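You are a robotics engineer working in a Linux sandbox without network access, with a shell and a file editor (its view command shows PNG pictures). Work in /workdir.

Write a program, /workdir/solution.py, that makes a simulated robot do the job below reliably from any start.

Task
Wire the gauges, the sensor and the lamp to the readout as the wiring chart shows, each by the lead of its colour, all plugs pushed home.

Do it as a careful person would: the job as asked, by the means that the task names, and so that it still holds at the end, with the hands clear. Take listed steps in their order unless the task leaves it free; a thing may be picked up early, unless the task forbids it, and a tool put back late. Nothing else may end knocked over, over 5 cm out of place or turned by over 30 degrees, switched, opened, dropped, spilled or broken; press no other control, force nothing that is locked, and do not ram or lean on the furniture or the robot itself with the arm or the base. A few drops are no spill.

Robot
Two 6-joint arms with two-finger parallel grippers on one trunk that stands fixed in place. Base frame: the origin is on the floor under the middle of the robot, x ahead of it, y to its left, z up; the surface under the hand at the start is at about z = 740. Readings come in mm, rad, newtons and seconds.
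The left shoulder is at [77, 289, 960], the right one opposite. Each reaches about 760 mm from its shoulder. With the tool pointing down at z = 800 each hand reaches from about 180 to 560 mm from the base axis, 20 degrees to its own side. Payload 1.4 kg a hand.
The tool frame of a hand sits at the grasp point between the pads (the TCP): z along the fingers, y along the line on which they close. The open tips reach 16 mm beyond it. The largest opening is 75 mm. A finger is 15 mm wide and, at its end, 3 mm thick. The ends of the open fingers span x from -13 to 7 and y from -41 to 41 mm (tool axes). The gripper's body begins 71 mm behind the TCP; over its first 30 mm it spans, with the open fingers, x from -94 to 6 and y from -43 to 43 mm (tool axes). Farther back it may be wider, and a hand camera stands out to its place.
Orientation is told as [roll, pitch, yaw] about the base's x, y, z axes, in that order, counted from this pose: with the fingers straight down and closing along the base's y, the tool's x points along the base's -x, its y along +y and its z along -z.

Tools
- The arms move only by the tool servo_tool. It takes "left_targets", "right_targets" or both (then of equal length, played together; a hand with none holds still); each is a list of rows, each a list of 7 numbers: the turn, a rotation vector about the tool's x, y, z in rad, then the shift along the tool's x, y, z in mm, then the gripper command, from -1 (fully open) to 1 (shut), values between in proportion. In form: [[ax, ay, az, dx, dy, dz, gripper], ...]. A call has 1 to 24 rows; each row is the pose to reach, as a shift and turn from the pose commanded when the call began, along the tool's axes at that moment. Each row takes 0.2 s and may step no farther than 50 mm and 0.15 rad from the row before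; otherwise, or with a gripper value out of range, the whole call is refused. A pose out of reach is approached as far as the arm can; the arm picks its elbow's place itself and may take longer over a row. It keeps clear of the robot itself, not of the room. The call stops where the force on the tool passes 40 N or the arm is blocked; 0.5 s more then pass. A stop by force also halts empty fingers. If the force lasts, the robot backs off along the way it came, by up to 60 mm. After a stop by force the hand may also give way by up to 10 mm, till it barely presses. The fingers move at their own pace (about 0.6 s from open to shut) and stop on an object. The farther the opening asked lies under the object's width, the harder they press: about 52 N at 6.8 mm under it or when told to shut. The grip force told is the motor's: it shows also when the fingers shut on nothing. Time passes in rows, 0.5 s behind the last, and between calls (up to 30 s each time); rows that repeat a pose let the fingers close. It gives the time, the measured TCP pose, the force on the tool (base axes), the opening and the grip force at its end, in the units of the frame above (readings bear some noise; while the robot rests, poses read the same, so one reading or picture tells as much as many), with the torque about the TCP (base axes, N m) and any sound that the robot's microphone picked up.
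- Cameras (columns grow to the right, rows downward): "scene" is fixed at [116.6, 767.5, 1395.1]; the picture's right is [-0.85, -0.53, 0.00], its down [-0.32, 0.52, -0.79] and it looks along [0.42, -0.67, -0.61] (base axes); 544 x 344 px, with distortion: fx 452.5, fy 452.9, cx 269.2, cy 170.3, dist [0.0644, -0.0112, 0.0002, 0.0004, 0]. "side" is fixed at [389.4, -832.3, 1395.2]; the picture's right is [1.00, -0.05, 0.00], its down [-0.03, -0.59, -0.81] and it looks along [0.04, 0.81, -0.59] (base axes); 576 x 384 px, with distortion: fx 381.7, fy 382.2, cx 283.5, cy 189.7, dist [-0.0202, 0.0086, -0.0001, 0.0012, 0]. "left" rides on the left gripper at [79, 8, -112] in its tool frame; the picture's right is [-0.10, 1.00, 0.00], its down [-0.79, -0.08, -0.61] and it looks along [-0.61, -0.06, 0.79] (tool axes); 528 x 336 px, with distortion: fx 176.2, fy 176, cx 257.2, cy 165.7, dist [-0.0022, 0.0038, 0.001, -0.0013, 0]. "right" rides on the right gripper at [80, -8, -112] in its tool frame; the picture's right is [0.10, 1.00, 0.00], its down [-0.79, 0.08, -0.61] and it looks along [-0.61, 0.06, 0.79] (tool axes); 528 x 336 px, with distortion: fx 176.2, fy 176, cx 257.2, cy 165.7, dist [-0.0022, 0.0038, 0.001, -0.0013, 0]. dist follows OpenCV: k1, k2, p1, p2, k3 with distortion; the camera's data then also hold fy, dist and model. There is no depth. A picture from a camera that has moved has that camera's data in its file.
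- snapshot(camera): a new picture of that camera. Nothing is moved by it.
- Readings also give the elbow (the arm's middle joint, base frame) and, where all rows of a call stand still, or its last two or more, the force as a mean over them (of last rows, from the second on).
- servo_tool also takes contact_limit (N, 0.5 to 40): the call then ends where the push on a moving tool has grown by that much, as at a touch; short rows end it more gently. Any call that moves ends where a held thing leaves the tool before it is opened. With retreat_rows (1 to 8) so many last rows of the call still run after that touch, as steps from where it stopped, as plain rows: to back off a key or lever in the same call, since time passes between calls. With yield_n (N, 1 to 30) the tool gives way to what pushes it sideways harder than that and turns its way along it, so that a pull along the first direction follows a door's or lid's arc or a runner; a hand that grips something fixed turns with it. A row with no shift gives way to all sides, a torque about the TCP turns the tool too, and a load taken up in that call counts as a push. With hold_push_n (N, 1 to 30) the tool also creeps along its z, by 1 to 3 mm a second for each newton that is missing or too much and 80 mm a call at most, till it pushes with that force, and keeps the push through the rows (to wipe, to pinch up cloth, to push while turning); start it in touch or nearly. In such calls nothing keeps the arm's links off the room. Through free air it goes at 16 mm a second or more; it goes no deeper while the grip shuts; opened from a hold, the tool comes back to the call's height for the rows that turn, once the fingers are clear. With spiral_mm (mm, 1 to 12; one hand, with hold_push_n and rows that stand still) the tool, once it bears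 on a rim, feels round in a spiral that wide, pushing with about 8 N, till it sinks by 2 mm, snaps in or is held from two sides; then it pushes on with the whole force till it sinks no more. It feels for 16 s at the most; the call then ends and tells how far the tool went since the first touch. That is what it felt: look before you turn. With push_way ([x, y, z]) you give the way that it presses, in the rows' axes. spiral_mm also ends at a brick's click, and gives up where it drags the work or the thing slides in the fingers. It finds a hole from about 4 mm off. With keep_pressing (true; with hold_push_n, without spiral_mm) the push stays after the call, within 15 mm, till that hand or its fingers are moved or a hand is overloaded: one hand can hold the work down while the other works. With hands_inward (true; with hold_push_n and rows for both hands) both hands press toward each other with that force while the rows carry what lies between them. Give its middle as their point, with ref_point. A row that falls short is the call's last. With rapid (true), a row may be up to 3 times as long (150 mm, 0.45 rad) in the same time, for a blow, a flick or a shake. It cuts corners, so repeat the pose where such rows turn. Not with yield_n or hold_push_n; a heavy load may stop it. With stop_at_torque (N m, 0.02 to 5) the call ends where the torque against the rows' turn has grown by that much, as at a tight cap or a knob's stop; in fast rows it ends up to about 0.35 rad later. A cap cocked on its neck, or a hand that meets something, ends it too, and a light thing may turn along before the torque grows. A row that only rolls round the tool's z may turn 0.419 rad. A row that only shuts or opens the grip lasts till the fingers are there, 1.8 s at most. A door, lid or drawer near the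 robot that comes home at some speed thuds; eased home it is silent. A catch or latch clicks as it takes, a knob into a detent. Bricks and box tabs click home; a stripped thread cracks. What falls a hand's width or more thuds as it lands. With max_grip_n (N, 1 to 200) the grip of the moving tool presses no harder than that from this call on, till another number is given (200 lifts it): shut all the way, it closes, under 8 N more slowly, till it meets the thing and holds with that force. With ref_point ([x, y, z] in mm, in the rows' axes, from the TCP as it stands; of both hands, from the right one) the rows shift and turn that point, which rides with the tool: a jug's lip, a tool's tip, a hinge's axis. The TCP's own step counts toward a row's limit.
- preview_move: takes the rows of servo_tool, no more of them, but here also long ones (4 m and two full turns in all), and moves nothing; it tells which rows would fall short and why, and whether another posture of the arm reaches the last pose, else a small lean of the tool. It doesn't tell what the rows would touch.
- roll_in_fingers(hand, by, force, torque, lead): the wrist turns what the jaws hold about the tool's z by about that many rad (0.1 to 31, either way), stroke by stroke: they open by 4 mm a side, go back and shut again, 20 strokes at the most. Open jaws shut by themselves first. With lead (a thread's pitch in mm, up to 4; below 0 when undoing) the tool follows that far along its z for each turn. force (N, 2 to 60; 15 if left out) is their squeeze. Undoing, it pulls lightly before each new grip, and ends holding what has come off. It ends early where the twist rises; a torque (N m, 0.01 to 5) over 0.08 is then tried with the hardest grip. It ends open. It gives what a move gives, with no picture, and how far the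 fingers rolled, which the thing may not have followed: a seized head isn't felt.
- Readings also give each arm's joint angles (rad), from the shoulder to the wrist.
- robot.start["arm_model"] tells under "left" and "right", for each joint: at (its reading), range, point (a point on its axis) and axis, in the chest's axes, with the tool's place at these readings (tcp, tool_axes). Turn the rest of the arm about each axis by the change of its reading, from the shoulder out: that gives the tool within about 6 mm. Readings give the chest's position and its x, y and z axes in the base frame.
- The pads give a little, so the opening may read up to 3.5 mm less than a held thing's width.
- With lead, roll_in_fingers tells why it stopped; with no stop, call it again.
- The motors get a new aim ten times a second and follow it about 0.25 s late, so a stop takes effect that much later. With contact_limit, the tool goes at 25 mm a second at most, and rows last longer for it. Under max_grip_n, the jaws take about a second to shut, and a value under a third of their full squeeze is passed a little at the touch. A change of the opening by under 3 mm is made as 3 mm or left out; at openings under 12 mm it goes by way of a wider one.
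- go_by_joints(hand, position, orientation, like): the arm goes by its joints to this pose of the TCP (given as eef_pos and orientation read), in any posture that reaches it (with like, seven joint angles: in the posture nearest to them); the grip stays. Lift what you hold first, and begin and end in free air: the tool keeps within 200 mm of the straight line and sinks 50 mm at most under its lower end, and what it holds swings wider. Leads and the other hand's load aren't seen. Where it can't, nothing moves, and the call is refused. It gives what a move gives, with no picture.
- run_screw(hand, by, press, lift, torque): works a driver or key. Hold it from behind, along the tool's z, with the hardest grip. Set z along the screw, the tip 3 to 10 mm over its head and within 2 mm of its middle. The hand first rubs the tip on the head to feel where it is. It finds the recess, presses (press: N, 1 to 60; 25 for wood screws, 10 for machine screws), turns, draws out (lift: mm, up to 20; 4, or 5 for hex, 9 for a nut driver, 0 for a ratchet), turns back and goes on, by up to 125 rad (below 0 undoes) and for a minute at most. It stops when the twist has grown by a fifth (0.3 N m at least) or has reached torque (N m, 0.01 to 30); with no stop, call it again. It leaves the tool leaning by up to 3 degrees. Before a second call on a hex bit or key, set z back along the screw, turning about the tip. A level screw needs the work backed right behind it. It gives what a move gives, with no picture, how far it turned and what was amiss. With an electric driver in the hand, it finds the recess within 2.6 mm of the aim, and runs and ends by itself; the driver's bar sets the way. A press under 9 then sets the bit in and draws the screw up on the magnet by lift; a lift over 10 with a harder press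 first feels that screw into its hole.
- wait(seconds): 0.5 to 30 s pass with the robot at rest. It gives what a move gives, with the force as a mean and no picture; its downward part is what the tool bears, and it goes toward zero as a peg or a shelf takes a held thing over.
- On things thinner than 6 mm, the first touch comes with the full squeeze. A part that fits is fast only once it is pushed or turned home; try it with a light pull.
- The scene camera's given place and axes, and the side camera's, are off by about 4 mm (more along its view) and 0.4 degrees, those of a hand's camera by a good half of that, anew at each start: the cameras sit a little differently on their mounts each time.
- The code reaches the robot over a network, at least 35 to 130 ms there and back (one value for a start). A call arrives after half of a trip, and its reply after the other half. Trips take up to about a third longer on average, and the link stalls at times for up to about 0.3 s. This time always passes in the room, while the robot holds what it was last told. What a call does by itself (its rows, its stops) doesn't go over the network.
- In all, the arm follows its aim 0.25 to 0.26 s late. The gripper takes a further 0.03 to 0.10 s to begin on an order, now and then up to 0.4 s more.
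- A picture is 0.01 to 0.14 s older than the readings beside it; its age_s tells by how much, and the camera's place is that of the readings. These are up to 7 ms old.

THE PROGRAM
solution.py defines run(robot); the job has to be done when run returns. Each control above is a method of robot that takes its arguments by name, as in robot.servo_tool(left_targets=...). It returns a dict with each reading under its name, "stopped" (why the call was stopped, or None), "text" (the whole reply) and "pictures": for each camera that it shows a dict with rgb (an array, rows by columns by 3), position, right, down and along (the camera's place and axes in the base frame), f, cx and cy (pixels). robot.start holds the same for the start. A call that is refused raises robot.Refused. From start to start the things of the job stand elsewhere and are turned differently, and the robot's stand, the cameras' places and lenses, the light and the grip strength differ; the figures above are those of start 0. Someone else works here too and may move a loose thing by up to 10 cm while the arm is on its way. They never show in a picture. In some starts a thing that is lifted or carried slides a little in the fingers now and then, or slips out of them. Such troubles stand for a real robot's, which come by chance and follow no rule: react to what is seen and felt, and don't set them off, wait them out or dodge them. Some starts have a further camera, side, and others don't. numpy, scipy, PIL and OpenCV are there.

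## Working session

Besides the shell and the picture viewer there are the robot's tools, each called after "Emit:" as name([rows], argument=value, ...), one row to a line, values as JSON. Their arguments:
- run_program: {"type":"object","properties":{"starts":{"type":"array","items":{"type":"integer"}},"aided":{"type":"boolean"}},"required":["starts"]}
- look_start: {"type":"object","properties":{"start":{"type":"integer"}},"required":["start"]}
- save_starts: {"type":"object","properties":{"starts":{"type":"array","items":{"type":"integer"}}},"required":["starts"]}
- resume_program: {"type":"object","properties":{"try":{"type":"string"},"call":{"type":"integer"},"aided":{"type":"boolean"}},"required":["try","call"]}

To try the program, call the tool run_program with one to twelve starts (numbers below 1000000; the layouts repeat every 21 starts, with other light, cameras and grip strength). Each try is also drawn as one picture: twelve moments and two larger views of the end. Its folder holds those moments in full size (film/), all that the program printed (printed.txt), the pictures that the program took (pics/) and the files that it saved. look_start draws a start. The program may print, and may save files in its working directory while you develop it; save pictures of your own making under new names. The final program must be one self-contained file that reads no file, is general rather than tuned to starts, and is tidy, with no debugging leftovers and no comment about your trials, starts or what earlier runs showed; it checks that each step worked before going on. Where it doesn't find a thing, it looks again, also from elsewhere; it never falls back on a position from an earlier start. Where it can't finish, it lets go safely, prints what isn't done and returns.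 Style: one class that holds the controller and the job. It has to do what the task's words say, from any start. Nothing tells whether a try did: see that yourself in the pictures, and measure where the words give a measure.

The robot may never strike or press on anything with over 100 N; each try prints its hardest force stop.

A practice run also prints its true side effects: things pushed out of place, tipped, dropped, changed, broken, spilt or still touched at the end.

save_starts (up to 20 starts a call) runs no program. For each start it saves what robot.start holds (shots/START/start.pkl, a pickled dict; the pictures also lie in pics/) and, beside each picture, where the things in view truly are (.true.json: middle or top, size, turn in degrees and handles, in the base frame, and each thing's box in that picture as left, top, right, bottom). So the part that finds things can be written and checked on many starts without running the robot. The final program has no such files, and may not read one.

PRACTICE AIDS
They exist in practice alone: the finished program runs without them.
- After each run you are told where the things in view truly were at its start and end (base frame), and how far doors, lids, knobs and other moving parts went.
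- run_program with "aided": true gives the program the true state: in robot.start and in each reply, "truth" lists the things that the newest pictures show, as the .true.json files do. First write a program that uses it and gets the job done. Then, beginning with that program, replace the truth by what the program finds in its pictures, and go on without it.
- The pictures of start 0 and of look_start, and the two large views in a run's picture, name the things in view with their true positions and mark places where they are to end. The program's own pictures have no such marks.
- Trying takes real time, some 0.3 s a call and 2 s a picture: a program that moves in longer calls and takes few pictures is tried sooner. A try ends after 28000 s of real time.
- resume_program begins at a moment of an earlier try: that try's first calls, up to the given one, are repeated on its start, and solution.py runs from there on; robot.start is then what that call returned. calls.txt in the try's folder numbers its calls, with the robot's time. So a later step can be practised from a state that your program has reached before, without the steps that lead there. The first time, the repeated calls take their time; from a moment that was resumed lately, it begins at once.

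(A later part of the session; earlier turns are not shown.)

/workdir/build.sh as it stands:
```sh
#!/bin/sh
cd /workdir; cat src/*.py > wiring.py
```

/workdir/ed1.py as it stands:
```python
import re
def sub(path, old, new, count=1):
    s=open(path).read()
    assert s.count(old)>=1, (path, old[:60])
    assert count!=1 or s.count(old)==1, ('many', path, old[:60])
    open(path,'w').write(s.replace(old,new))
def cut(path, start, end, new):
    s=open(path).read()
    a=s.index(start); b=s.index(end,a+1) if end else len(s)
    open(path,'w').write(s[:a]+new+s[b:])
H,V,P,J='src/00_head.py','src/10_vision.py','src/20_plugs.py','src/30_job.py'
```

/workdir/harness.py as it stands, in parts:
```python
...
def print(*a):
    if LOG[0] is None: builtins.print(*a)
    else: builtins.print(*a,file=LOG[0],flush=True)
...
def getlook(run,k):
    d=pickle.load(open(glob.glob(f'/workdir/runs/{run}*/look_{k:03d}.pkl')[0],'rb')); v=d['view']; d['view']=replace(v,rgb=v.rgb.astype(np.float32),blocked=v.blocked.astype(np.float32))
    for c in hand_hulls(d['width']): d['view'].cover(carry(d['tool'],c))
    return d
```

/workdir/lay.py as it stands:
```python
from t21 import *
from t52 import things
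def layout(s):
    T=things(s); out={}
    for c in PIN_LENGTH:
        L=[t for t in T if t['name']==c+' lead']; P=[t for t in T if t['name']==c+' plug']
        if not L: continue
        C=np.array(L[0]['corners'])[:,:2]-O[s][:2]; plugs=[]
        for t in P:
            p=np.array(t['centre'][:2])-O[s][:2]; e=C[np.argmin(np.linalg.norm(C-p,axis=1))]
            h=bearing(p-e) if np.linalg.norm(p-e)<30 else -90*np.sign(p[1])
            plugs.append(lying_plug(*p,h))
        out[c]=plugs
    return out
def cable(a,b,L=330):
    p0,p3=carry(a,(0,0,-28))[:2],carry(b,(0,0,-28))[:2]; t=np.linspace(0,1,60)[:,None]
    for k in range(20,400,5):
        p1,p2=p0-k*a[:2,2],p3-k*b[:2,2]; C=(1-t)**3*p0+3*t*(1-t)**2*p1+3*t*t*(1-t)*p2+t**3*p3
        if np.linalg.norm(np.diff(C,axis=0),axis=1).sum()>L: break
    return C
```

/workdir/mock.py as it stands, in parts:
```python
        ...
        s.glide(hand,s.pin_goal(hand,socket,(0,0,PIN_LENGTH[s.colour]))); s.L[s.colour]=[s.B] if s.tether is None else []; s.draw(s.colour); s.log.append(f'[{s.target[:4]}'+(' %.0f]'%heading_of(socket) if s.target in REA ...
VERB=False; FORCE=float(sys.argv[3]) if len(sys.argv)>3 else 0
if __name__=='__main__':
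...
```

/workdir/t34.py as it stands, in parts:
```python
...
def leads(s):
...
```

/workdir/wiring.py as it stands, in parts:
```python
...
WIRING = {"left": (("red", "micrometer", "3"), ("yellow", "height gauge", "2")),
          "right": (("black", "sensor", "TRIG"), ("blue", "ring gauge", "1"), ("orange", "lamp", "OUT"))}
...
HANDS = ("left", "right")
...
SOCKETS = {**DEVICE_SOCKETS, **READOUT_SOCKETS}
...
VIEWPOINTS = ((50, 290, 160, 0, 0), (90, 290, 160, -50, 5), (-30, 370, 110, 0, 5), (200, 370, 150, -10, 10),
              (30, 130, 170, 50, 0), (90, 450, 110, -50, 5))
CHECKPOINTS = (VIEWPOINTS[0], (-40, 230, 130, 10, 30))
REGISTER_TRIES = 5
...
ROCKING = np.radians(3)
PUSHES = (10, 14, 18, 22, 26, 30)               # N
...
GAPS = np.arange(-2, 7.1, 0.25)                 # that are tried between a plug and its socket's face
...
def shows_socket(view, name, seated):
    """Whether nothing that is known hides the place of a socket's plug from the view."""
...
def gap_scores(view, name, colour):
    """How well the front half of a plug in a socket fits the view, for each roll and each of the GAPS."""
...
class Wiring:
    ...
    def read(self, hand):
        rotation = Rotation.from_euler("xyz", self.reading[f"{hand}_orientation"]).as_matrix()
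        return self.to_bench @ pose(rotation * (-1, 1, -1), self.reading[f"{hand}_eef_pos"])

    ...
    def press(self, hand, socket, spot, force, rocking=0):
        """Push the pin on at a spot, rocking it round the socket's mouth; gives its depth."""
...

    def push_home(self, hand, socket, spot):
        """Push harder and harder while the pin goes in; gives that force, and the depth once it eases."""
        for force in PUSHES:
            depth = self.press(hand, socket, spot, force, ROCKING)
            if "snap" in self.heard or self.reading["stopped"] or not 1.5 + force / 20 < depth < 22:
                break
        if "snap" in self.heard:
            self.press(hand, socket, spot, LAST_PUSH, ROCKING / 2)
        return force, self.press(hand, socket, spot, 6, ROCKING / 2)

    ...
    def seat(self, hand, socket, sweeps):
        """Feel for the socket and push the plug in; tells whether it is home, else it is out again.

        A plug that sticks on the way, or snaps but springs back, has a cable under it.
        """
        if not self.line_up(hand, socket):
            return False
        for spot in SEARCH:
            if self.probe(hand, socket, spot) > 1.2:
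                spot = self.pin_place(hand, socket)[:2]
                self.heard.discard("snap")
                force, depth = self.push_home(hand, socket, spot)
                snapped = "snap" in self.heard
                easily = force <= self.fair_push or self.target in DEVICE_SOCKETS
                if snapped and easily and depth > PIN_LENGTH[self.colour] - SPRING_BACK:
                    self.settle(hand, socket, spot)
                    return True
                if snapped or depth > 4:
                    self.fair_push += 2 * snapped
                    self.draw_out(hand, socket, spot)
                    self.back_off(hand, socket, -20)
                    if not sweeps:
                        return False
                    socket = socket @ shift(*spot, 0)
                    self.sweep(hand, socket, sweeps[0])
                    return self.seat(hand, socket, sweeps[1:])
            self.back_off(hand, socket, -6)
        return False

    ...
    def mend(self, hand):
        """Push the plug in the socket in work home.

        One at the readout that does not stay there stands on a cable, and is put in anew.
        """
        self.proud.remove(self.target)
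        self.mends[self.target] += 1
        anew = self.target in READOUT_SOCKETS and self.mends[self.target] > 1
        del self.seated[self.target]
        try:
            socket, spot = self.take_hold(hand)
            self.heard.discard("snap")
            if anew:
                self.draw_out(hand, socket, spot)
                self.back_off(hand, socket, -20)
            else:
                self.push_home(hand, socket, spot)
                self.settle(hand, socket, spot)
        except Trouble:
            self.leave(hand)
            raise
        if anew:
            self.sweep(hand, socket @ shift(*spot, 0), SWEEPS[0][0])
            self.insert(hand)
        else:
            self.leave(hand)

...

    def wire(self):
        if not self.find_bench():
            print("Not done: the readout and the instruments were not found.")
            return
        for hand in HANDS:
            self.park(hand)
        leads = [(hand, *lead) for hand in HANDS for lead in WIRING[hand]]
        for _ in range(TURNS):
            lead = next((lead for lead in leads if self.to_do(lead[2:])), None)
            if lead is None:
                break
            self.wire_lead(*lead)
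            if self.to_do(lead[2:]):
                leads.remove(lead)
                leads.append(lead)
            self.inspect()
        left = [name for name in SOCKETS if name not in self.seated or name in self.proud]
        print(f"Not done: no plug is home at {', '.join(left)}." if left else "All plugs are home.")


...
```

```bash
cd /workdir; grep -A22 "MEND micrometer" runs/052_start180/log.txt | cut -c1-170; cat > t98.py <<'E'
from harness import *
from builtins import print
import sys
for d in sorted(glob.glob(f'runs/{sys.argv[1]}*')):
    run=d[5:]
    for m in re.finditer(r'INSPECTED (\d+) (\d+) (.*)',open(d+'/log.txt').read()):
        Ls=[getlook(run,k) for k in range(int(m[1]),int(m[2])+1)]
        print(run,m[1],m[3],[int(L['view'].backing) for L in Ls])
        for name,c in Ls[0]['seated'].items():
            o=[];T=0
            for L in Ls:
                v=L['view']
                if not shows_socket(v,name,L['seated']): o.append('     -    '); continue
                S=gap_scores(v,name,c); T=T+S; s=S.max(0); o.append('%4.1f/%4.1f '%(GAPS[s.argmax()],s[GAPS>=2].max()-s[GAPS<=.75].max()))
            s=T.max(0); print('   %-6s'%name[:6],*o,'=> %4.1f/%4.1f'%(GAPS[s.argmax()],s[GAPS>=2].max()-s[GAPS<=.75].max()))
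E
python3 t98.py 052
```

```text
MEND micrometer 0
  socket micrometer heading -0 lean 0
  look 41 left call 202 backing 202 corr [-0.5 -0.1 -0.7] [ 0.1 -0.3 -0.1] 
  look 42 left call 205 backing 182 corr [0.7 0.5 0. ] [0.  0.  0.1] 
  look 43 left call 208 backing 188 corr [-0.1 -0.4 -0.3] [-0.   0.  -0.1] 
  grip w 15.0
  hold 43 [-4.5 16.6] a-50 spot [ 0.2 -0.4] T-e [-0.4  0.4  1.4] tilt 90/90
  press 10 [ 1.6  1.4 11.4] F [ 4. -0. -8.] False true [ 0.  0. 14.] 89
  press 14 [ 1.6  1.4 11.3] F [11. -0. -8.] False true [ 0.  0. 14.] 89
  press 18 [ 3.4  1.6 10.7] F [  5.   0. -15.] False true [ 0.  0. 14.] 89
  press 22 [ 3.1  1.9 10.8] F [ 13.  -0. -13.] False true [ 0.  0. 14.] 89
  press 26 [ 5.2  2.3 10.5] F [  5.   1. -24.] False true [ 0.  0. 14.] 89
   STOP 217 stopped in row 5 (left hand): the arm was blocked; the commanded pose is now the measured one
  press 30 [ 0.2  0.7 12.7] F [ 2. -1. -0.] False true [-2.  0. 13.] 86
  press 6 [ 0.7  1.4 12.5] F [ 1.  1. -8.] False true [ 0.  0. 14.] 89
  press 20 [ 3.4  2.4 11.6] F [ -2.   2. -26.] False true [ 0.  0. 14.] 90
MENDED micrometer t 342.9
MARK mend222 call 222 t 342.9 look 43
MEND 3 0
  socket 3 heading 85 lean 0
  look 44 left call 226 backing 188 corr [-2.2 -1.1 -1.6] [ 0.  -0.7 -0. ] 
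  look 45 left call 229 backing 192 corr [-0.3 -0.7 -0. ] [ 0.1 -0.1 -0. ] 
  look 46 left call 232 backing 186 corr [ 0.5  0.9 -0.4] [-0.1 -0.1  0.2] 
052_start180 35 proud {'3'} true {'3': -4} [156, 147, 184, 221, 188, 189]
   microm  1.0/-0.2  -0.2/-0.0   0.0/-0.0   1.2/-0.1   0.2/-0.2  -2.0/-0.6  =>  0.5/-0.6
   3       4.8/ 2.2   5.2/ 4.1   5.5/ 3.6   4.0/ 1.5   4.2/ 2.9   4.5/ 2.6  =>  5.0/18.4
052_start180 47 proud set() true {} [188, 155, 197, 207, 200, 185]
   microm  1.0/-0.1   0.8/-0.0  -0.2/-0.1   1.2/-0.1   0.2/-0.2  -0.5/-0.3  =>  0.5/-0.8
   3       1.0/-0.0   0.8/-0.5   0.5/-0.2   0.2/-0.6   0.0/-1.0   0.2/-0.7  =>  0.2/-3.3
052_start180 59 proud set() true {} [163, 144, 180, 206, 198, 188]
   microm  0.5/-0.0   1.2/-0.0   1.0/-0.0   0.5/-0.2   0.5/-0.3   0.5/-0.2  =>  0.8/-0.7
   3       0.5/-0.3   1.5/-0.0   1.0/-0.1   0.2/-0.5   0.0/-1.0   0.0/-0.8  =>  0.5/-2.1
052_start181 20 proud {'TRIG'} true {'TRIG': -4} [239, 205, 220, 180, 178, 169]
   sensor -0.2/-0.6       -      0.2/-1.1   0.2/-0.3  -0.8/-0.1   0.0/-0.3  =>  0.2/-2.7
   TRIG        -          -          -      3.2/ 1.3   4.2/ 2.0   4.0/ 2.4  =>  4.0/ 5.8
052_start181 32 proud set() true {} [247, 203, 221, 194, 178, 168]
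   sensor -0.5/-0.6       -      0.0/-1.2   0.2/-0.4  -0.2/-0.1  -0.2/-0.2  =>  0.2/-3.0
   TRIG        -          -          -     -0.2/-1.6  -0.5/-3.5  -0.2/-2.3  => -0.2/-8.0
052_start181 44 proud set() true {} [247, 209, 219, 185, 179, 175]
   sensor -0.2/-0.9       -      0.0/-1.1   0.0/-0.6  -1.2/-0.1  -0.2/-0.3  =>  0.0/-3.1
   TRIG        -          -          -     -0.2/-1.1   0.0/-1.5   0.2/-1.9  =>  0.0/-4.8
052_start182 33 proud {'3'} true {'3': -4} [227, 201, 207, 177, 165, 147]
   microm -0.2/-0.2   1.2/-0.0   1.0/-0.0   1.0/-0.1  -0.2/-0.2  -0.2/-0.3  =>  0.0/-0.8
   3       4.0/ 1.3   4.2/ 2.8   4.0/ 2.5   4.2/ 0.9   5.2/ 1.7   4.8/ 1.6  =>  4.2/12.8
052_start182 45 proud set() true {} [232, 203, 207, 170, 175, 152]
   microm  0.8/-0.2   1.0/-0.0   0.8/-0.1   0.2/-0.2  -1.0/-0.1  -0.5/-0.3  =>  0.2/-0.9
   3      -0.2/-0.4   0.2/-0.8   0.2/-0.6   1.5/ 0.0   0.8/-0.1   0.5/-0.3  =>  0.5/-1.9
052_start182 59 proud set() true {} [224, 202, 208, 176, 164, 153]
   microm  0.5/-0.2   0.2/-0.0   1.0/-0.1   0.2/-0.1  -0.5/-0.2   0.0/-0.4  =>  0.2/-1.0
   3       0.2/-0.5   0.2/-0.7   0.0/-0.7   0.5/-0.0   0.2/-0.3   0.8/-0.1  =>  0.0/-2.6
052_start183 24 proud {'TRIG'} true {'TRIG': -4} [256, 207, 224, 184, 172, 167]
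   sensor -0.2/-0.6       -      0.0/-1.0   0.8/-0.2  -0.2/-0.1  -0.5/-0.1  =>  0.2/-2.4
   TRIG        -      2.0/ 0.5       -      3.8/ 1.7   4.0/ 1.5   3.8/ 2.0  =>  4.0/ 5.2
052_start183 36 proud set() true {} [255, 201, 219, 182, 171, 176]
   sensor -0.5/-0.7       -      0.0/-1.1   0.2/-0.4  -0.2/-0.1  -0.2/-0.1  =>  0.0/-2.4
   TRIG        -      0.5/-1.3       -     -0.2/-1.7   0.2/-1.3   0.2/-1.5  =>  0.2/-6.0
052_start183 52 proud set() true {} [253, 211, 225, 183, 174, 183]
   sensor -0.2/-0.6       -      0.5/-1.0   0.5/-0.4   0.2/-0.1  -0.2/-0.1  =>  0.2/-2.4
   TRIG        -      1.0/-1.1       -     -0.5/-1.8  -0.5/-3.2   0.0/-2.3  =>  0.2/-7.9
```

```bash
cd /workdir; cat > t99.py <<'E'
from harness import *
from builtins import print
from multiprocessing import Pool
def finals(d):
    K=sorted(int(f[-7:-4]) for f in glob.glob(d+'/look_*.pkl'))[-4:]
    if 'All plugs' not in open(d+'/log.txt').read() or len(K)<4: return []
    Ls=[getlook(d.split('/')[-1],k) for k in K]; out=[]
    for name,c in Ls[-1]['seated'].items():
        o=[];T=0
        for L in Ls:
            v=L['view']
            if v.backing<30 or not shows_socket(v,name,L['seated']): o.append(np.nan); continue
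            S=gap_scores(v,name,c); T=T+S; s=S.max(0); o.append(s[GAPS>=2].max()-s[GAPS<=.75].max())
        if np.ndim(T): s=T.max(0); out.append((name,*o,s[GAPS>=2].max()-s[GAPS<=.75].max()))
    return out
with Pool(2) as p: R=sum(p.map(finals,[d for r in ('047','048') for d in sorted(glob.glob(f'runs/{r}*')) if os.path.exists(d+'/log.txt')]),[])
for name in SOCKETS:
    A=np.array([r[1:] for r in R if r[0]==name]); print('%-12s'%name,len(A),*['n%2d med %4.1f max %4.1f |'%(np.isfinite(a).sum(),np.nanmedian(a),np.nanmax(a)) if np.isfinite(a).any() else '          -          |' for a in A.T])
E
python3 t99.py
```

```text
height gauge 22 n22 med -0.1 max  0.0 |           -          | n22 med -0.1 max  0.1 |           -          | n22 med -0.2 max -0.0 |
micrometer   22 n22 med -0.1 max -0.0 | n22 med -0.1 max  0.0 | n22 med -0.1 max -0.1 | n22 med -0.2 max -0.1 | n22 med -0.5 max -0.3 |
ring gauge   22 n22 med -0.0 max  2.3 | n22 med -0.0 max  0.1 | n22 med -0.1 max -0.0 | n22 med -0.1 max -0.0 | n22 med -0.1 max  0.0 |
sensor       22 n22 med -0.4 max -0.0 | n22 med -0.8 max -0.0 | n22 med -0.1 max -0.0 | n22 med -0.1 max  0.1 | n22 med -1.4 max -0.1 |
lamp         22 n22 med -0.1 max -0.0 |           -          | n22 med -0.0 max  0.1 |           -          | n22 med -0.1 max -0.0 |
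1            22 n22 med  0.0 max  0.1 | n22 med -0.2 max  0.1 |           -          |           -          | n22 med -0.2 max  0.0 |
2            22 n22 med -0.0 max  0.0 |           -          | n22 med -0.0 max  0.5 |           -          | n22 med -0.0 max  0.2 |
3            22 n22 med -0.0 max  0.0 |           -          | n22 med -0.0 max  0.2 |           -          | n22 med -0.1 max  0.1 |
TRIG         22 n22 med -0.3 max  0.1 |           -          | n22 med -0.1 max  0.3 |           -          | n22 med -0.4 max  0.1 |
OUT          22           -          |           -          | n22 med -0.0 max  0.0 | n22 med -0.3 max -0.1 | n22 med -0.3 max -0.1 |
```

```bash
cd /workdir; cat > e47.py <<'E'
from ed1 import *
sub(H,'CHECKPOINTS = (VIEWPOINTS[0], (-40, 230, 130, 10, 30))','CHECKPOINTS = (VIEWPOINTS[0], (30, 110, 210, 0, 15), (-40, 230, 130, 10, 30))      # for the plugs that are in')
sub(J,'''    def push_home(self, hand, socket, spot):''','''    def push_home(self, hand, socket, spot, pushes=PUSHES):''')
sub(J,'''        for force in PUSHES:
            depth = self.press(hand, socket, spot, force, ROCKING)''','''        for force in pushes:
            depth = self.press(hand, socket, spot, force, ROCKING)''')
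sub(J,'''                self.push_home(hand, socket, spot)
                self.settle''','''                self.push_home(hand, socket, spot, PUSHES[:3 + self.mends[self.target]])
                self.settle''')
sub(J,'''        """Push the plug in the socket in work home.
''','''        """Push the plug in the socket in work home, a little harder each time.
''')
E
python3 e47.py; sh build.sh; awk 'length>110{print FILENAME": "FNR}' wiring.py; python3 -m pyflakes wiring.py 2>&1 | head; python3 mock.py "[1,9]" "[0]"; sed -n '/def plan_hold/,/def recover/p' wiring.py
```

```text
python3.13: No module named pyflakes
    def plan_hold(self, hand):
        """How to hold the plug in the socket in work: its pose in the fingers, and the socket's frame."""
        plug = lying_plug(0, 0, 0)
        for tilt in (40, 30, 20) if self.target in DEVICE_SOCKETS else (47, 57, 67):
            held = inverse(self.grasp_pose(plug, tilt, 0)) @ plug
            with suppress(Trouble):
                return held, self.plan_socket(hand, held)
        raise Trouble(f"there is no room round the plug at {self.target}")

    def take_hold(self, hand):
        """Grip the plug in the socket in work; gives the socket's frame and the pin's spot in it."""
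        held, socket = self.plan_hold(hand)
        tool = socket @ shift(0, 0, -PLUG_HALF[2] - PROUD) @ inverse(held)
        near, far = self.way_out(hand, tool)
        self.opening[hand] = RELEASE_OPENING
        self.travel(hand, far)
        for goal in (near, nudge(tool, difference(near, tool) / 2), tool):
            self.look(hand)
            self.glide(hand, goal, step=8)
        self.glide(hand, tool)
        self.grip(hand, 0)
        if not self.holds_plug(hand):
            raise Trouble(f"the fingers missed the plug at {self.target}")
        self.held[hand] = held
        return socket, self.pin_place(hand, socket)[:2]

    def mend(self, hand):
        """Push the plug in the socket in work home, a little harder each time.

        One at the readout that does not stay there stands on a cable, and is put in anew.
        """
        self.proud.remove(self.target)
        self.mends[self.target] += 1
        anew = self.target in READOUT_SOCKETS and self.mends[self.target] > 1
        del self.seated[self.target]
        try:
            socket, spot = self.take_hold(hand)
            self.heard.discard("snap")
            if anew:
                self.draw_out(hand, socket, spot)
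                self.back_off(hand, socket, -20)
            else:
                self.push_home(hand, socket, spot, PUSHES[:3 + self.mends[self.target]])
                self.settle(hand, socket, spot)
        except Trouble:
            self.leave(hand)
            raise
        if anew:
            self.sweep(hand, socket @ shift(*spot, 0), SWEEPS[0][0])
            self.insert(hand)
        else:
            self.leave(hand)

    # ------------------------------------------------------------ the job

    def inspect(self):
        """Look at the plugs that were put in: strike off those that are gone, and note those not home."""
        views = []
        for hand in HANDS:
            self.park(hand)
        for hand in HANDS:
            with suppress(Trouble):
                for _ in self.tour(hand, CHECKPOINTS):
                    views.append(self.look(hand))
            self.park(hand)
        self.proud = set()
        for name, colour in list(self.seated.items()):
            clear = [view for view in views if shows_socket(view, name, self.seated)]
            sharp = [view for view in clear if view.backing > 2 * LEAST_BACKING]
            if np.mean([0.4, *(seated_share(view, name, colour) for view in clear)]) < 0.3:
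                print(f"The {self.seated.pop(name)} plug has come out at {name}.")
            elif sharp and stands_proud(sharp, name, colour):
                print(f"The {colour} plug at {name} is not home.")
                self.proud.add(name)
            else:
                self.mends[name] = 0
        self.heard.clear()

    def to_do(self, sockets):
        """Those of these sockets that are empty, or whose plug is to be mended."""
        return [name for name in sockets
                if name not in self.seated or name in self.proud and self.mends[name] < MENDS]

    def recover(self, hand):Traceback (most recent call last):
  File "/workdir/mock.py", line 69, in <module>
    m=Mock(n,seed); wiring.print=lambda t: m.log.append('<'+t.replace('Trying again: ','')+'>'); t0=time.time(); m.wire()
                                                                                                                 ~~~~~~^^
  File "/workdir/wiring.py", line 2048, in wire
    self.wire_lead(*lead)
    ~~~~~~~~~~~~~~^^^^^^^
  File "/workdir/wiring.py", line 2024, in wire_lead
    self.clear_socket(hand)
    ~~~~~~~~~~~~~~~~~^^^^^^
  File "/workdir/wiring.py", line 1692, in clear_socket
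    way = self.view_socket(hand, np.zeros(2))
  File "/workdir/wiring.py", line 1664, in view_socket
    return cable_by_socket(self.look(hand), self.target)
  File "/workdir/wiring.py", line 887, in cable_by_socket
    pixels = view.project(grid + SOCKETS[name])
             ^^^^^^^^^^^^
AttributeError: 'NoneType' object has no attribute 'project'
```

```bash
cd /workdir; cat > e48.py <<'E'
from ed1 import *
sub(J,'''        leads = [(hand, *lead) for hand in HANDS for lead in WIRING[hand]]
''','''        leads = 2 * [(hand, *lead) for hand in HANDS for lead in WIRING[hand]]
''')
sub(J,'''                leads.remove(lead)
                leads.append(lead)
''','''                leads.remove(lead)
''')
sub(J,'''    def wire(self):
''','''    def wire(self):
        """Always work on the first lead that is not home; one that fails has a second chance at the end."""
''')
sub('mock.py','VERB=False;','wiring.cable_by_socket=lambda v,n: None\nVERB=False;')
E
python3 e48.py; sh build.sh; awk 'length>110{print FILENAME": "FNR}' wiring.py; python3 mock.py "[1]" "[0]"; cp -r src src_053; cp wiring.py solution.py
```

```text
1 0 14s 1536 [micr] [3 60] check3 [heig] [2 55] check3 PINCH44/-118,d72 rest(145,-370,h66) [sens] [TRIG -100] check3 pick40/-15 [ring] [1 150] check3 pick40/-30 [lamp] [OUT -100] check3 OK
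```

Emit:
run_program(starts=[184,185,186,187,188,189,190,191,192,193,194,195])

```text
start 184: the program ran to its end; ended at 1483 s after 1095 calls; force stops 0; side effects: none; picture: runs/053_start184/film.png
truly, at the start (base frame, mm): yellow lead middle [466.0, 271.0, 743.0]; yellow plug middle [474.0, 157.0, 748.0], turned 70.0 degrees; yellow plug middle [398.0, 180.0, 748.0], turned 88.0 degrees; red lead middle [611.0, 462.0, 743.0]; red plug middle [608.0, 348.0, 748.0], turned 63.0 degrees; red plug middle [534.0, 378.0, 748.0], turned 83.0 degrees; blue lead middle [505.0, -447.0, 743.0]; blue plug middle [560.0, -347.0, 748.0], turned -91.0 degrees; blue plug middle [480.0, -336.0, 748.0], turned 70.0 degrees; black lead middle [559.0, -545.0, 744.0]; black plug middle [609.0, -439.0, 748.0], turned -76.0 degrees; black plug middle [514.0, -444.0, 749.0], turned -90.0 degrees; orange lead middle [475.0, -279.0, 743.0]; orange plug middle [512.0, -168.0, 748.0], turned 63.0 degrees; orange plug middle [443.0, -209.0, 748.0], turned -152.0 degrees; rod blank carton middle [148.0, 816.0, 1122.0], turned 0.0 degrees
truly, at the end (base frame, mm): yellow lead middle [462.0, 73.0, 792.0]; yellow plug middle [432.0, 20.0, 795.0], turned 80.0 degrees; yellow plug middle [552.0, 185.0, 774.0], turned -73.0 degrees; red lead middle [465.0, 3.0, 792.0]; red plug middle [432.0, -20.0, 795.0], turned 151.0 degrees; red plug middle [552.0, 50.0, 774.0], turned 91.0 degrees; blue lead middle [433.0, -35.0, 825.0]; blue plug middle [432.0, 60.0, 795.0], turned -26.0 degrees; blue plug middle [552.0, -75.0, 774.0], turned -128.0 degrees; black lead middle [447.0, -76.0, 797.0]; black plug middle [432.0, -60.0, 797.0], turned 100.0 degrees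; black plug middle [550.0, -170.0, 774.0], turned 48.0 degrees; orange lead middle [498.0, -143.0, 798.0]; orange plug middle [432.0, -100.0, 797.0], turned 90.0 degrees; orange plug middle [550.0, -255.0, 774.0], turned 5.0 degrees
Trying again: there is no room round the red plug.
Trying again: the red plug did not go home.
All plugs are home.

start 185: the program ran to its end; ended at 1046 s after 725 calls; force stops 0; side effects: none; picture: runs/053_start185/film.png
truly, at the start (base frame, mm): yellow lead middle [388.0, 409.0, 743.0]; yellow plug middle [419.0, 299.0, 748.0], turned 82.0 degrees; yellow plug middle [339.0, 306.0, 748.0], turned 100.0 degrees; red lead middle [659.0, 508.0, 743.0]; red plug middle [630.0, 398.0, 748.0], turned 50.0 degrees; red plug middle [565.0, 444.0, 748.0], turned 70.0 degrees; blue lead middle [419.0, -319.0, 743.0]; blue plug middle [425.0, -206.0, 748.0], turned 115.0 degrees; blue plug middle [349.0, -230.0, 748.0], turned 113.0 degrees; black lead middle [719.0, -253.0, 743.0]; black plug middle [748.0, -145.0, 748.0], turned 94.0 degrees; black plug middle [669.0, -154.0, 748.0], turned 88.0 degrees; orange lead middle [420.0, -194.0, 743.0]; orange plug middle [450.0, -86.0, 748.0], turned 98.0 degrees; orange plug middle [370.0, -94.0, 748.0], turned 98.0 degrees
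truly, at the end (base frame, mm): yellow lead middle [424.0, 169.0, 782.0]; yellow plug middle [382.0, 120.0, 795.0], turned 95.0 degrees; yellow plug middle [502.0, 285.0, 774.0], turned -81.0 degrees; red lead middle [426.0, 66.0, 783.0]; red plug middle [382.0, 80.0, 795.0], turned 85.0 degrees; red plug middle [502.0, 150.0, 774.0], turned 104.0 degrees; blue lead middle [395.0, 65.0, 840.0]; blue plug middle [382.0, 160.0, 795.0], turned -11.0 degrees; blue plug middle [502.0, 25.0, 774.0], turned -153.0 degrees; black lead middle [402.0, 22.0, 807.0]; black plug middle [382.0, 40.0, 797.0], turned 110.0 degrees; black plug middle [500.0, -69.0, 774.0], turned 102.0 degrees; orange lead middle [431.0, -39.0, 793.0]; orange plug middle [382.0, 0.0, 797.0], turned 100.0 degrees; orange plug middle [500.0, -154.0, 774.0], turned 73.0 degrees
All plugs are home.

start 186: the program ran to its end; ended at 946 s after 671 calls; force stops 0; side effects: none; picture: runs/053_start186/film.png
truly, at the start (base frame, mm): yellow lead middle [382.0, 359.0, 743.0]; yellow plug middle [412.0, 249.0, 748.0], turned 81.0 degrees; yellow plug middle [332.0, 257.0, 748.0], turned 99.0 degrees; red lead middle [536.0, 511.0, 743.0]; red plug middle [581.0, 407.0, 748.0], turned 88.0 degrees; red plug middle [501.0, 403.0, 748.0], turned 107.0 degrees; blue lead middle [442.0, -366.0, 743.0]; blue plug middle [488.0, -262.0, 748.0], turned 94.0 degrees; blue plug middle [408.0, -257.0, 748.0], turned 80.0 degrees; black lead middle [624.0, -310.0, 743.0]; black plug middle [717.0, -249.0, 748.0], turned 53.0 degrees; black plug middle [652.0, -203.0, 748.0], turned 47.0 degrees; orange lead middle [403.0, -197.0, 743.0]; orange plug middle [477.0, -105.0, 748.0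], turned 100.0 degrees; orange plug middle [397.0, -107.0, 748.0], turned 158.0 degrees; end mill pack middle [342.0, -830.0, 758.0], turned -86.0 degrees
truly, at the end (base frame, mm): yellow lead middle [424.0, 169.0, 781.0]; yellow plug middle [382.0, 120.0, 795.0], turned 90.0 degrees; yellow plug middle [502.0, 285.0, 774.0], turned -80.0 degrees; red lead middle [424.0, 69.0, 786.0]; red plug middle [382.0, 80.0, 795.0], turned 86.0 degrees; red plug middle [502.0, 150.0, 774.0], turned 138.0 degrees; blue lead middle [387.0, 60.0, 827.0]; blue plug middle [382.0, 160.0, 795.0], turned -6.0 degrees; blue plug middle [502.0, 25.0, 774.0], turned 95.0 degrees; black lead middle [401.0, 23.0, 809.0]; black plug middle [382.0, 40.0, 797.0], turned 108.0 degrees; black plug middle [500.0, -70.0, 774.0], turned 78.0 degrees; orange lead middle [444.0, -43.0, 798.0]; orange plug middle [382.0, 0.0, 797.0], turned 104.0 degrees; orange plug middle [500.0, -155.0, 774.0], turned 135.0 degrees
All plugs are home.

start 187: the program ran to its end; ended at 1036 s after 719 calls; force stops 0; side effects: none; picture: runs/053_start187/film.png
truly, at the start (base frame, mm): yellow lead middle [296.0, 215.0, 743.0]; yellow plug middle [384.0, 144.0, 748.0], turned 117.0 degrees; yellow plug middle [316.0, 103.0, 748.0], turned 135.0 degrees; red lead middle [490.0, 340.0, 743.0]; red plug middle [538.0, 237.0, 748.0], turned 90.0 degrees; red plug middle [458.0, 231.0, 748.0], turned 109.0 degrees; blue lead middle [359.0, -573.0, 743.0]; blue plug middle [442.0, -496.0, 748.0], turned 71.0 degrees; blue plug middle [371.0, -460.0, 748.0], turned 68.0 degrees; black lead middle [596.0, -558.0, 743.0]; black plug middle [614.0, -449.0, 748.0], turned 100.0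 degrees; black plug middle [536.0, -465.0, 748.0], turned 94.0 degrees; orange lead middle [280.0, -443.0, 743.0]; orange plug middle [322.0, -340.0, 748.0], turned 92.0 degrees; orange plug middle [242.0, -339.0, 748.0], turned 92.0 degrees; wiring chart middle [683.0, -117.0, 903.0], turned -100.0 degrees
truly, at the end (base frame, mm): yellow lead middle [370.0, -33.0, 783.0]; yellow plug middle [332.0, -80.0, 795.0], turned 50.0 degrees; yellow plug middle [452.0, 85.0, 774.0], turned 172.0 degrees; red lead middle [375.0, -130.0, 787.0]; red plug middle [332.0, -120.0, 795.0], turned 58.0 degrees; red plug middle [452.0, -50.0, 774.0], turned -103.0 degrees; blue lead middle [336.0, -139.0, 826.0]; blue plug middle [332.0, -40.0, 795.0], turned -45.0 degrees; blue plug middle [452.0, -175.0, 774.0], turned 89.0 degrees; black lead middle [348.0, -175.0, 787.0]; black plug middle [332.0, -159.0, 798.0], turned 79.0 degrees; black plug middle [449.0, -269.0, 774.0], turned -77.0 degrees; orange lead middle [381.0, -241.0, 793.0]; orange plug middle [332.0, -200.0, 797.0], turned 80.0 degrees; orange plug middle [450.0, -355.0, 774.0], turned -156.0 degrees
The red plug at 3 is not home.
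All plugs are home.

start 188: the program ran to its end; ended at 1177 s after 814 calls; force stops 0; side effects: none; picture: runs/053_start188/film.png
truly, at the start (base frame, mm): yellow lead middle [297.0, 331.0, 743.0]; yellow plug middle [379.0, 253.0, 748.0], turned 113.0 degrees; yellow plug middle [307.0, 218.0, 748.0], turned 131.0 degrees; red lead middle [631.0, 457.0, 743.0]; red plug middle [634.0, 344.0, 748.0], turned 66.0 degrees; red plug middle [559.0, 370.0, 748.0], turned 86.0 degrees; blue lead middle [362.0, -295.0, 745.0]; blue plug middle [428.0, -210.0, 748.0], turned 171.0 degrees; blue plug middle [359.0, -177.0, 748.0], turned 149.0 degrees; black lead middle [717.0, -359.0, 743.0]; black plug middle [726.0, -248.0, 748.0], turned 104.0 degrees; black plug middle [649.0, -271.0, 748.0], turned 99.0 degrees; orange lead middle [347.0, -281.0, 743.0]; orange plug middle [387.0, -177.0, 748.0], turned 92.0 degrees; orange plug middle [307.0, -177.0, 748.0], turned 90.0 degrees
truly, at the end (base frame, mm): yellow lead middle [421.0, 120.0, 780.0]; yellow plug middle [382.0, 70.0, 795.0], turned 85.0 degrees; yellow plug middle [502.0, 235.0, 774.0], turned -101.0 degrees; red lead middle [433.0, 34.0, 787.0]; red plug middle [382.0, 30.0, 795.0], turned 151.0 degrees; red plug middle [502.0, 100.0, 774.0], turned 90.0 degrees; blue lead middle [385.0, 15.0, 826.0]; blue plug middle [382.0, 110.0, 795.0], turned -15.0 degrees; blue plug middle [502.0, -25.0, 774.0], turned -108.0 degrees; black lead middle [396.0, -26.0, 795.0]; black plug middle [382.0, -10.0, 797.0], turned 105.0 degrees; black plug middle [500.0, -119.0, 774.0], turned 57.0 degrees; orange lead middle [421.0, -93.0, 780.0]; orange plug middle [382.0, -50.0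, 797.0], turned 100.0 degrees; orange plug middle [500.0, -205.0, 774.0], turned 81.0 degrees
Trying again: the red plug is not where it was.
Trying again: the fingers missed the black lead.
Trying again: the fingers missed the black lead.
All plugs are home.

start 189: the program ran to its end; ended at 1245 s after 891 calls; force stops 0; side effects: none; picture: runs/053_start189/film.png
truly, at the start (base frame, mm): yellow lead middle [444.0, 311.0, 743.0]; yellow plug middle [428.0, 198.0, 748.0], turned 58.0 degrees; yellow plug middle [358.0, 237.0, 748.0], turned 76.0 degrees; red lead middle [514.0, 450.0, 743.0]; red plug middle [587.0, 363.0, 748.0], turned 105.0 degrees; red plug middle [512.0, 336.0, 748.0], turned 125.0 degrees; blue lead middle [457.0, -418.0, 744.0]; blue plug middle [495.0, -312.0, 748.0], turned 138.0 degrees; blue plug middle [417.0, -312.0, 748.0], turned -90.0 degrees; black lead middle [597.0, -425.0, 743.0]; black plug middle [624.0, -317.0, 748.0], turned 95.0 degrees; black plug middle [545.0, -327.0, 748.0], turned 89.0 degrees; orange lead middle [420.0, -273.0, 743.0]; orange plug middle [489.0, -186.0, 748.0], turned 74.0 degrees; orange plug middle [413.0, -162.0, 748.0], turned 79.0 degrees
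truly, at the end (base frame, mm): yellow lead middle [423.0, 119.0, 781.0]; yellow plug middle [382.0, 70.0, 795.0], turned 85.0 degrees; yellow plug middle [502.0, 235.0, 774.0], turned 48.0 degrees; red lead middle [425.0, 14.0, 778.0]; red plug middle [382.0, 30.0, 795.0], turned 60.0 degrees; red plug middle [502.0, 100.0, 774.0], turned -103.0 degrees; blue lead middle [390.0, 17.0, 836.0]; blue plug middle [382.0, 110.0, 795.0], turned -15.0 degrees; blue plug middle [502.0, -25.0, 774.0], turned -156.0 degrees; black lead middle [437.0, -30.0, 781.0]; black plug middle [382.0, -10.0, 797.0], turned 15.0 degrees; black plug middle [499.0, -120.0, 774.0], turned -6.0 degrees; orange lead middle [432.0, -91.0, 793.0]; orange plug middle [382.0, -50.0, 797.0], turned 99.0 degrees; orange plug middle [500.0, -205.0, 774.0], turned 146.0 degrees
Trying again: the black plug sits badly in the fingers.
Trying again: the black plug sits badly in the fingers.
Trying again: the black plug did not go home.
All plugs are home.

start 190: the program ran to its end; ended at 474 s after 293 calls; force stops 0; side effects: none; picture: runs/053_start190/film.png
truly, at the start (base frame, mm): yellow lead middle [360.0, 188.0, 743.0]; yellow plug middle [359.0, 74.0, 748.0], turned 66.0 degrees; yellow plug middle [284.0, 103.0, 748.0], turned 84.0 degrees; red lead middle [526.0, 358.0, 743.0]; red plug middle [589.0, 263.0, 748.0], turned 98.0 degrees; red plug middle [511.0, 245.0, 748.0], turned 118.0 degrees; blue lead middle [372.0, -532.0, 743.0]; blue plug middle [432.0, -436.0, 748.0], turned 85.0 degrees; blue plug middle [354.0, -420.0, 748.0], turned 83.0 degrees; black lead middle [734.0, -473.0, 743.0]; black plug middle [752.0, -363.0, 748.0], turned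 100.0 degrees; black plug middle [674.0, -380.0, 748.0], turned 94.0 degrees; orange lead middle [428.0, -373.0, 744.0]; orange plug middle [430.0, -268.0, 748.0], turned 153.0 degrees; orange plug middle [356.0, -297.0, 748.0], turned 66.0 degrees
truly, at the end (base frame, mm): yellow lead middle [422.0, -31.0, 782.0]; yellow plug middle [382.0, -80.0, 795.0], turned 65.0 degrees; yellow plug middle [502.0, 85.0, 774.0], turned 34.0 degrees; red lead middle [414.0, -136.0, 792.0]; red plug middle [382.0, -120.0, 795.0], turned 60.0 degrees; red plug middle [502.0, -50.0, 774.0], turned 127.0 degrees; blue lead middle [372.0, -532.0, 743.0]; blue plug middle [432.0, -436.0, 748.0], turned 85.0 degrees; blue plug middle [354.0, -420.0, 748.0], turned 83.0 degrees; black lead middle [734.0, -473.0, 743.0]; black plug middle [752.0, -363.0, 748.0], turned 100.0 degrees; black plug middle [674.0, -380.0, 748.0], turned 94.0 degrees; orange lead middle [428.0, -373.0, 744.0]; orange plug middle [430.0, -268.0, 748.0], turned 153.0 degrees; orange plug middle [356.0, -297.0, 748.0], turned 66.0 degrees
 right hand finds no free way.
Trying again: the right hand finds no free way.
Trying again: the right hand finds no free way.
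Trying again: the right hand finds no free way.
Trying again: the right hand finds no free way.
Trying again: the right hand finds no free way.
Trying again: the right hand finds no free way.
Trying again: the right hand finds no free way.
Trying again: the right hand finds no free way.
Trying again: the right hand finds no free way.
Trying again: the right hand finds no free way.
Trying again: the right hand finds no free way.
Trying again: the right hand finds no free way.
Trying again: the right hand finds no free way.
Trying again: the right hand finds no free way.
Trying again: the right hand finds no free way.
Trying again: the right hand finds no free way.
Trying again: the right hand finds no free way.
Trying again: the right hand finds no free way.
Trying again: the right hand finds no free way.
Trying again: the right hand finds no free way.
Trying again: the right hand finds no free way.
Trying again: the right hand finds no free way.
Trying again: the right hand finds no free way.
Trying again: the right hand finds no free way.
Trying again: the right hand finds no free way.
Trying again: the right hand finds no free way.
Trying again: the right hand finds no free way.
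Trying again: the right hand finds no free way.
Trying again: the right hand finds no free way.
Trying again: the right hand finds no free way.
Trying again: the right hand finds no free way.
Trying again: the right hand finds no free way.
Trying again: the right hand finds no free way.
Trying again: the right hand finds no free way.
Trying again: the right hand finds no free way.
Trying again: the right hand finds no free way.
Trying again: the right hand finds no free way.
Trying again: the right hand finds no free way.
Trying again: the right hand finds no free way.
Trying again: the right hand finds no free way.
Trying again: the right hand finds no free way.
Trying again: the right hand finds no free way.
Trying again: the right hand finds no free way.
Trying again: the right hand finds no free way.
Trying again: the right hand finds no free way.
Trying again: the right hand finds no free way.
Trying again: the right hand finds no free way.
Trying again: the right hand finds no free way.
Trying again: the right hand finds no free way.
Trying again: the right hand finds no free way.
Not done: no plug is home at ring gauge, sensor, lamp, 1, TRIG, OUT.

start 191: the program ran to its end; ended at 1007 s after 676 calls; force stops 0; side effects: none; picture: runs/053_start191/film.png
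truly, at the start (base frame, mm): yellow lead middle [360.0, 190.0, 743.0]; yellow plug middle [402.0, 85.0, 748.0], turned 88.0 degrees; yellow plug middle [322.0, 83.0, 748.0], turned 106.0 degrees; red lead middle [561.0, 359.0, 743.0]; red plug middle [559.0, 246.0, 748.0], turned 64.0 degrees; red plug middle [485.0, 275.0, 748.0], turned 84.0 degrees; blue lead middle [417.0, -540.0, 743.0]; blue plug middle [437.0, -428.0, 748.0], turned 85.0 degrees; blue plug middle [358.0, -442.0, 748.0], turned 105.0 degrees; black lead middle [534.0, -554.0, 743.0]; black plug middle [618.0, -481.0, 748.0], turned 60.0 degrees; black plug middle [548.0, -444.0, 748.0], turned 54.0 degrees; orange lead middle [452.0, -364.0, 744.0]; orange plug middle [413.0, -268.0, 748.0], turned 175.0 degrees; orange plug middle [350.0, -317.0, 748.0], turned 125.0 degrees
truly, at the end (base frame, mm): yellow lead middle [421.0, -31.0, 781.0]; yellow plug middle [382.0, -80.0, 795.0], turned 66.0 degrees; yellow plug middle [502.0, 85.0, 774.0], turned 79.0 degrees; red lead middle [418.0, -132.0, 789.0]; red plug middle [382.0, -120.0, 795.0], turned 60.0 degrees; red plug middle [502.0, -50.0, 774.0], turned 114.0 degrees; blue lead middle [389.0, -141.0, 828.0]; blue plug middle [382.0, -40.0, 795.0], turned -30.0 degrees; blue plug middle [502.0, -175.0, 774.0], turned -85.0 degrees; black lead middle [395.0, -176.0, 796.0]; black plug middle [382.0, -160.0, 797.0], turned 80.0 degrees; black plug middle [500.0, -270.0, 774.0], turned -44.0 degrees; orange lead middle [397.0, -291.0, 791.0]; orange plug middle [382.0, -201.0, 798.0], turned -100.0 degrees; orange plug middle [500.0, -355.0, 774.0], turned -82.0 degrees
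All plugs are home.

start 192: the program ran to its end; ended at 976 s after 655 calls; force stops 0; side effects: none; picture: runs/053_start192/film.png
truly, at the start (base frame, mm): yellow lead middle [491.0, 188.0, 743.0]; yellow plug middle [523.0, 76.0, 748.0], turned 85.0 degrees; yellow plug middle [444.0, 88.0, 748.0], turned 98.0 degrees; red lead middle [593.0, 348.0, 743.0]; red plug middle [606.0, 236.0, 748.0], turned 71.0 degrees; red plug middle [528.0, 255.0, 748.0], turned 62.0 degrees; blue lead middle [535.0, -464.0, 743.0]; blue plug middle [542.0, -351.0, 748.0], turned 114.0 degrees; blue plug middle [466.0, -374.0, 748.0], turned 112.0 degrees; black lead middle [681.0, -519.0, 743.0]; black plug middle [701.0, -410.0, 748.0], turned 99.0 degrees; black plug middle [623.0, -425.0, 748.0], turned 93.0 degrees; orange lead middle [380.0, -347.0, 743.0]; orange plug middle [413.0, -241.0, 748.0], turned 97.0 degrees; orange plug middle [333.0, -247.0, 748.0], turned 97.0 degrees
truly, at the end (base frame, mm): yellow lead middle [475.0, 19.0, 782.0]; yellow plug middle [432.0, -30.0, 795.0], turned 71.0 degrees; yellow plug middle [552.0, 135.0, 774.0], turned -96.0 degrees; red lead middle [471.0, -81.0, 786.0]; red plug middle [432.0, -70.0, 795.0], turned 60.0 degrees; red plug middle [552.0, 0.0, 774.0], turned 99.0 degrees; blue lead middle [439.0, -90.0, 831.0]; blue plug middle [432.0, 10.0, 795.0], turned -25.0 degrees; blue plug middle [552.0, -125.0, 774.0], turned -93.0 degrees; black lead middle [446.0, -125.0, 798.0]; black plug middle [432.0, -110.0, 797.0], turned 90.0 degrees; black plug middle [550.0, -220.0, 774.0], turned 88.0 degrees; orange lead middle [481.0, -191.0, 794.0]; orange plug middle [432.0, -150.0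, 797.0], turned 84.0 degrees; orange plug middle [550.0, -305.0, 774.0], turned 179.0 degrees
All plugs are home.

start 193: the program ran to its end; ended at 486 s after 294 calls; force stops 0; side effects: none; picture: runs/053_start193/film.png
truly, at the start (base frame, mm): yellow lead middle [326.0, 310.0, 743.0]; yellow plug middle [393.0, 218.0, 748.0], turned 102.0 degrees; yellow plug middle [316.0, 197.0, 748.0], turned 120.0 degrees; red lead middle [540.0, 377.0, 743.0]; red plug middle [616.0, 293.0, 748.0], turned 107.0 degrees; red plug middle [541.0, 264.0, 748.0], turned 126.0 degrees; blue lead middle [445.0, -472.0, 746.0]; blue plug middle [508.0, -379.0, 748.0], turned 88.0 degrees; blue plug middle [430.0, -360.0, 748.0], turned 40.0 degrees; black lead middle [510.0, -560.0, 743.0]; black plug middle [561.0, -461.0, 748.0], turned 84.0 degrees; black plug middle [482.0, -453.0, 748.0], turned 77.0 degrees; orange lead middle [418.0, -318.0, 743.0]; orange plug middle [486.0, -221.0, 748.0], turned 48.0 degrees; orange plug middle [408.0, -240.0, 748.0], turned 180.0 degrees
truly, at the end (base frame, mm): yellow lead middle [422.0, 19.0, 782.0]; yellow plug middle [382.0, -30.0, 795.0], turned 70.0 degrees; yellow plug middle [502.0, 135.0, 774.0], turned -99.0 degrees; red lead middle [423.0, -87.0, 799.0]; red plug middle [382.0, -70.0, 795.0], turned 61.0 degrees; red plug middle [502.0, 0.0, 774.0], turned 95.0 degrees; blue lead middle [445.0, -472.0, 746.0]; blue plug middle [508.0, -379.0, 748.0], turned 88.0 degrees; blue plug middle [430.0, -360.0, 748.0], turned 40.0 degrees; black lead middle [510.0, -560.0, 743.0]; black plug middle [561.0, -461.0, 748.0], turned 84.0 degrees; black plug middle [482.0, -453.0, 748.0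], turned 77.0 degrees; orange lead middle [418.0, -318.0, 743.0]; orange plug middle [486.0, -221.0, 748.0], turned 48.0 degrees; orange plug middle [408.0, -240.0, 748.0], turned 180.0 degrees
 right hand finds no free way.
Trying again: the right hand finds no free way.
Trying again: the right hand finds no free way.
Trying again: the right hand finds no free way.
Trying again: the right hand finds no free way.
Trying again: the right hand finds no free way.
Trying again: the right hand finds no free way.
Trying again: the right hand finds no free way.
Trying again: the right hand finds no free way.
Trying again: the right hand finds no free way.
Trying again: the right hand finds no free way.
Trying again: the right hand finds no free way.
Trying again: the right hand finds no free way.
Trying again: the right hand finds no free way.
Trying again: the right hand finds no free way.
Trying again: the right hand finds no free way.
Trying again: the right hand finds no free way.
Trying again: the right hand finds no free way.
Trying again: the right hand finds no free way.
Trying again: the right hand finds no free way.
Trying again: the right hand finds no free way.
Trying again: the right hand finds no free way.
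Trying again: the right hand finds no free way.
Trying again: the right hand finds no free way.
Trying again: the right hand finds no free way.
Trying again: the right hand finds no free way.
Trying again: the right hand finds no free way.
Trying again: the right hand finds no free way.
Trying again: the right hand finds no free way.
Trying again: the right hand finds no free way.
Trying again: the right hand finds no free way.
Trying again: the right hand finds no free way.
Trying again: the right hand finds no free way.
Trying again: the right hand finds no free way.
Trying again: the right hand finds no free way.
Trying again: the right hand finds no free way.
Trying again: the right hand finds no free way.
Trying again: the right hand finds no free way.
Trying again: the right hand finds no free way.
Trying again: the right hand finds no free way.
Trying again: the right hand finds no free way.
Trying again: the right hand finds no free way.
Trying again: the right hand finds no free way.
Trying again: the right hand finds no free way.
Trying again: the right hand finds no free way.
Trying again: the right hand finds no free way.
Trying again: the right hand finds no free way.
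Trying again: the right hand finds no free way.
Trying again: the right hand finds no free way.
Trying again: the right hand finds no free way.
Trying again: the right hand finds no free way.
Not done: no plug is home at ring gauge, sensor, lamp, 1, TRIG, OUT.

start 194: the program ran to its end; ended at 1621 s after 1112 calls; force stops 0; side effects: none; picture: runs/053_start194/film.png
truly, at the start (base frame, mm): yellow lead middle [366.0, 213.0, 743.0]; yellow plug middle [413.0, 109.0, 748.0], turned 90.0 degrees; yellow plug middle [333.0, 104.0, 748.0], turned 108.0 degrees; red lead middle [517.0, 374.0, 743.0]; red plug middle [540.0, 262.0, 748.0], turned 76.0 degrees; red plug middle [461.0, 275.0, 748.0], turned 96.0 degrees; blue lead middle [539.0, -451.0, 743.0]; blue plug middle [537.0, -337.0, 748.0], turned 119.0 degrees; blue plug middle [462.0, -367.0, 748.0], turned 120.0 degrees; black lead middle [555.0, -559.0, 743.0]; black plug middle [607.0, -460.0, 748.0], turned 81.0 degrees; black plug middle [528.0, -451.0, 748.0], turned -94.0 degrees; orange lead middle [407.0, -343.0, 743.0]; orange plug middle [460.0, -244.0, 748.0], turned 83.0 degrees; orange plug middle [380.0, -235.0, 748.0], turned 86.0 degrees
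truly, at the end (base frame, mm): yellow lead middle [490.0, 23.0, 795.0]; yellow plug middle [432.0, -30.0, 795.0], turned 76.0 degrees; yellow plug middle [552.0, 135.0, 774.0], turned 146.0 degrees; red lead middle [477.0, -83.0, 780.0]; red plug middle [432.0, -70.0, 795.0], turned 62.0 degrees; red plug middle [552.0, 0.0, 774.0], turned -116.0 degrees; blue lead middle [440.0, -84.0, 835.0]; blue plug middle [432.0, 10.0, 795.0], turned -30.0 degrees; blue plug middle [552.0, -125.0, 774.0], turned -90.0 degrees; black lead middle [446.0, -127.0, 794.0]; black plug middle [432.0, -110.0, 797.0], turned 90.0 degrees; black plug middle [550.0, -219.0, 774.0], turned -65.0 degrees; orange lead middle [481.0, -191.0, 793.0]; orange plug middle [432.0, -150.0, 797.0], turned 80.0 degrees; orange plug middle [550.0, -305.0, 774.0], turned -101.0 degrees
Trying again: the yellow plug did not go home.
Trying again: the yellow plug sits badly in the fingers.
Trying again: the yellow plug did not go home.
Trying again: the fingers missed the black plug.
Trying again: the blue plug did not go home.
All plugs are home.

start 195: the program ran to its end; ended at 1089 s after 709 calls; force stops 0; side effects: none; picture: runs/053_start195/film.png
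truly, at the start (base frame, mm): yellow lead middle [417.0, 258.0, 743.0]; yellow plug middle [501.0, 182.0, 748.0], turned 114.0 degrees; yellow plug middle [430.0, 145.0, 748.0], turned 132.0 degrees; red lead middle [669.0, 422.0, 743.0]; red plug middle [678.0, 308.0, 748.0], turned 69.0 degrees; red plug middle [601.0, 331.0, 748.0], turned 89.0 degrees; blue lead middle [436.0, -402.0, 745.0]; blue plug middle [488.0, -296.0, 748.0], turned -96.0 degrees; blue plug middle [400.0, -296.0, 748.0], turned -49.0 degrees; black lead middle [641.0, -517.0, 743.0]; black plug middle [655.0, -407.0, 748.0], turned 102.0 degrees; black plug middle [578.0, -426.0, 748.0], turned 96.0 degrees; orange lead middle [510.0, -349.0, 743.0]; orange plug middle [518.0, -233.0, 748.0], turned 86.0 degrees; orange plug middle [439.0, -267.0, 748.0], turned 112.0 degrees
truly, at the end (base frame, mm): yellow lead middle [471.0, 69.0, 781.0]; yellow plug middle [432.0, 20.0, 795.0], turned 80.0 degrees; yellow plug middle [552.0, 185.0, 774.0], turned 73.0 degrees; red lead middle [474.0, -30.0, 787.0]; red plug middle [432.0, -20.0, 795.0], turned 60.0 degrees; red plug middle [552.0, 50.0, 774.0], turned 104.0 degrees; blue lead middle [435.0, -38.0, 824.0]; blue plug middle [432.0, 60.0, 795.0], turned -25.0 degrees; blue plug middle [552.0, -75.0, 774.0], turned -110.0 degrees; black lead middle [446.0, -76.0, 794.0]; black plug middle [432.0, -60.0, 797.0], turned 95.0 degrees; black plug middle [550.0, -169.0, 774.0], turned 90.0 degrees; orange lead middle [469.0, -141.0, 794.0]; orange plug middle [432.0, -100.0, 797.0], turned 90.0 degrees; orange plug middle [550.0, -255.0, 774.0], turned 107.0 degrees
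Trying again: there is no room round the red plug.
All plugs are home.
```

```bash
cd /workdir; for s in 190 193; do echo == $s; uniq -c runs/053_start$s/printed.txt | head; ls runs/053_start$s; grep -n right runs/053_start$s/calls.txt | tail -22 | cut -c1-220; done
```

```text
== 190
    144 Trying again: the right hand finds no free way.
      1 Not done: no plug is home at ring gauge, sensor, lamp, 1, TRIG, OUT.
calls.txt
film
film.png
pics
printed.txt
solution.py
== 193
    144 Trying again: the right hand finds no free way.
      1 Not done: no plug is home at ring gauge, sensor, lamp, 1, TRIG, OUT.
calls.txt
film
film.png
pics
printed.txt
solution.py
```

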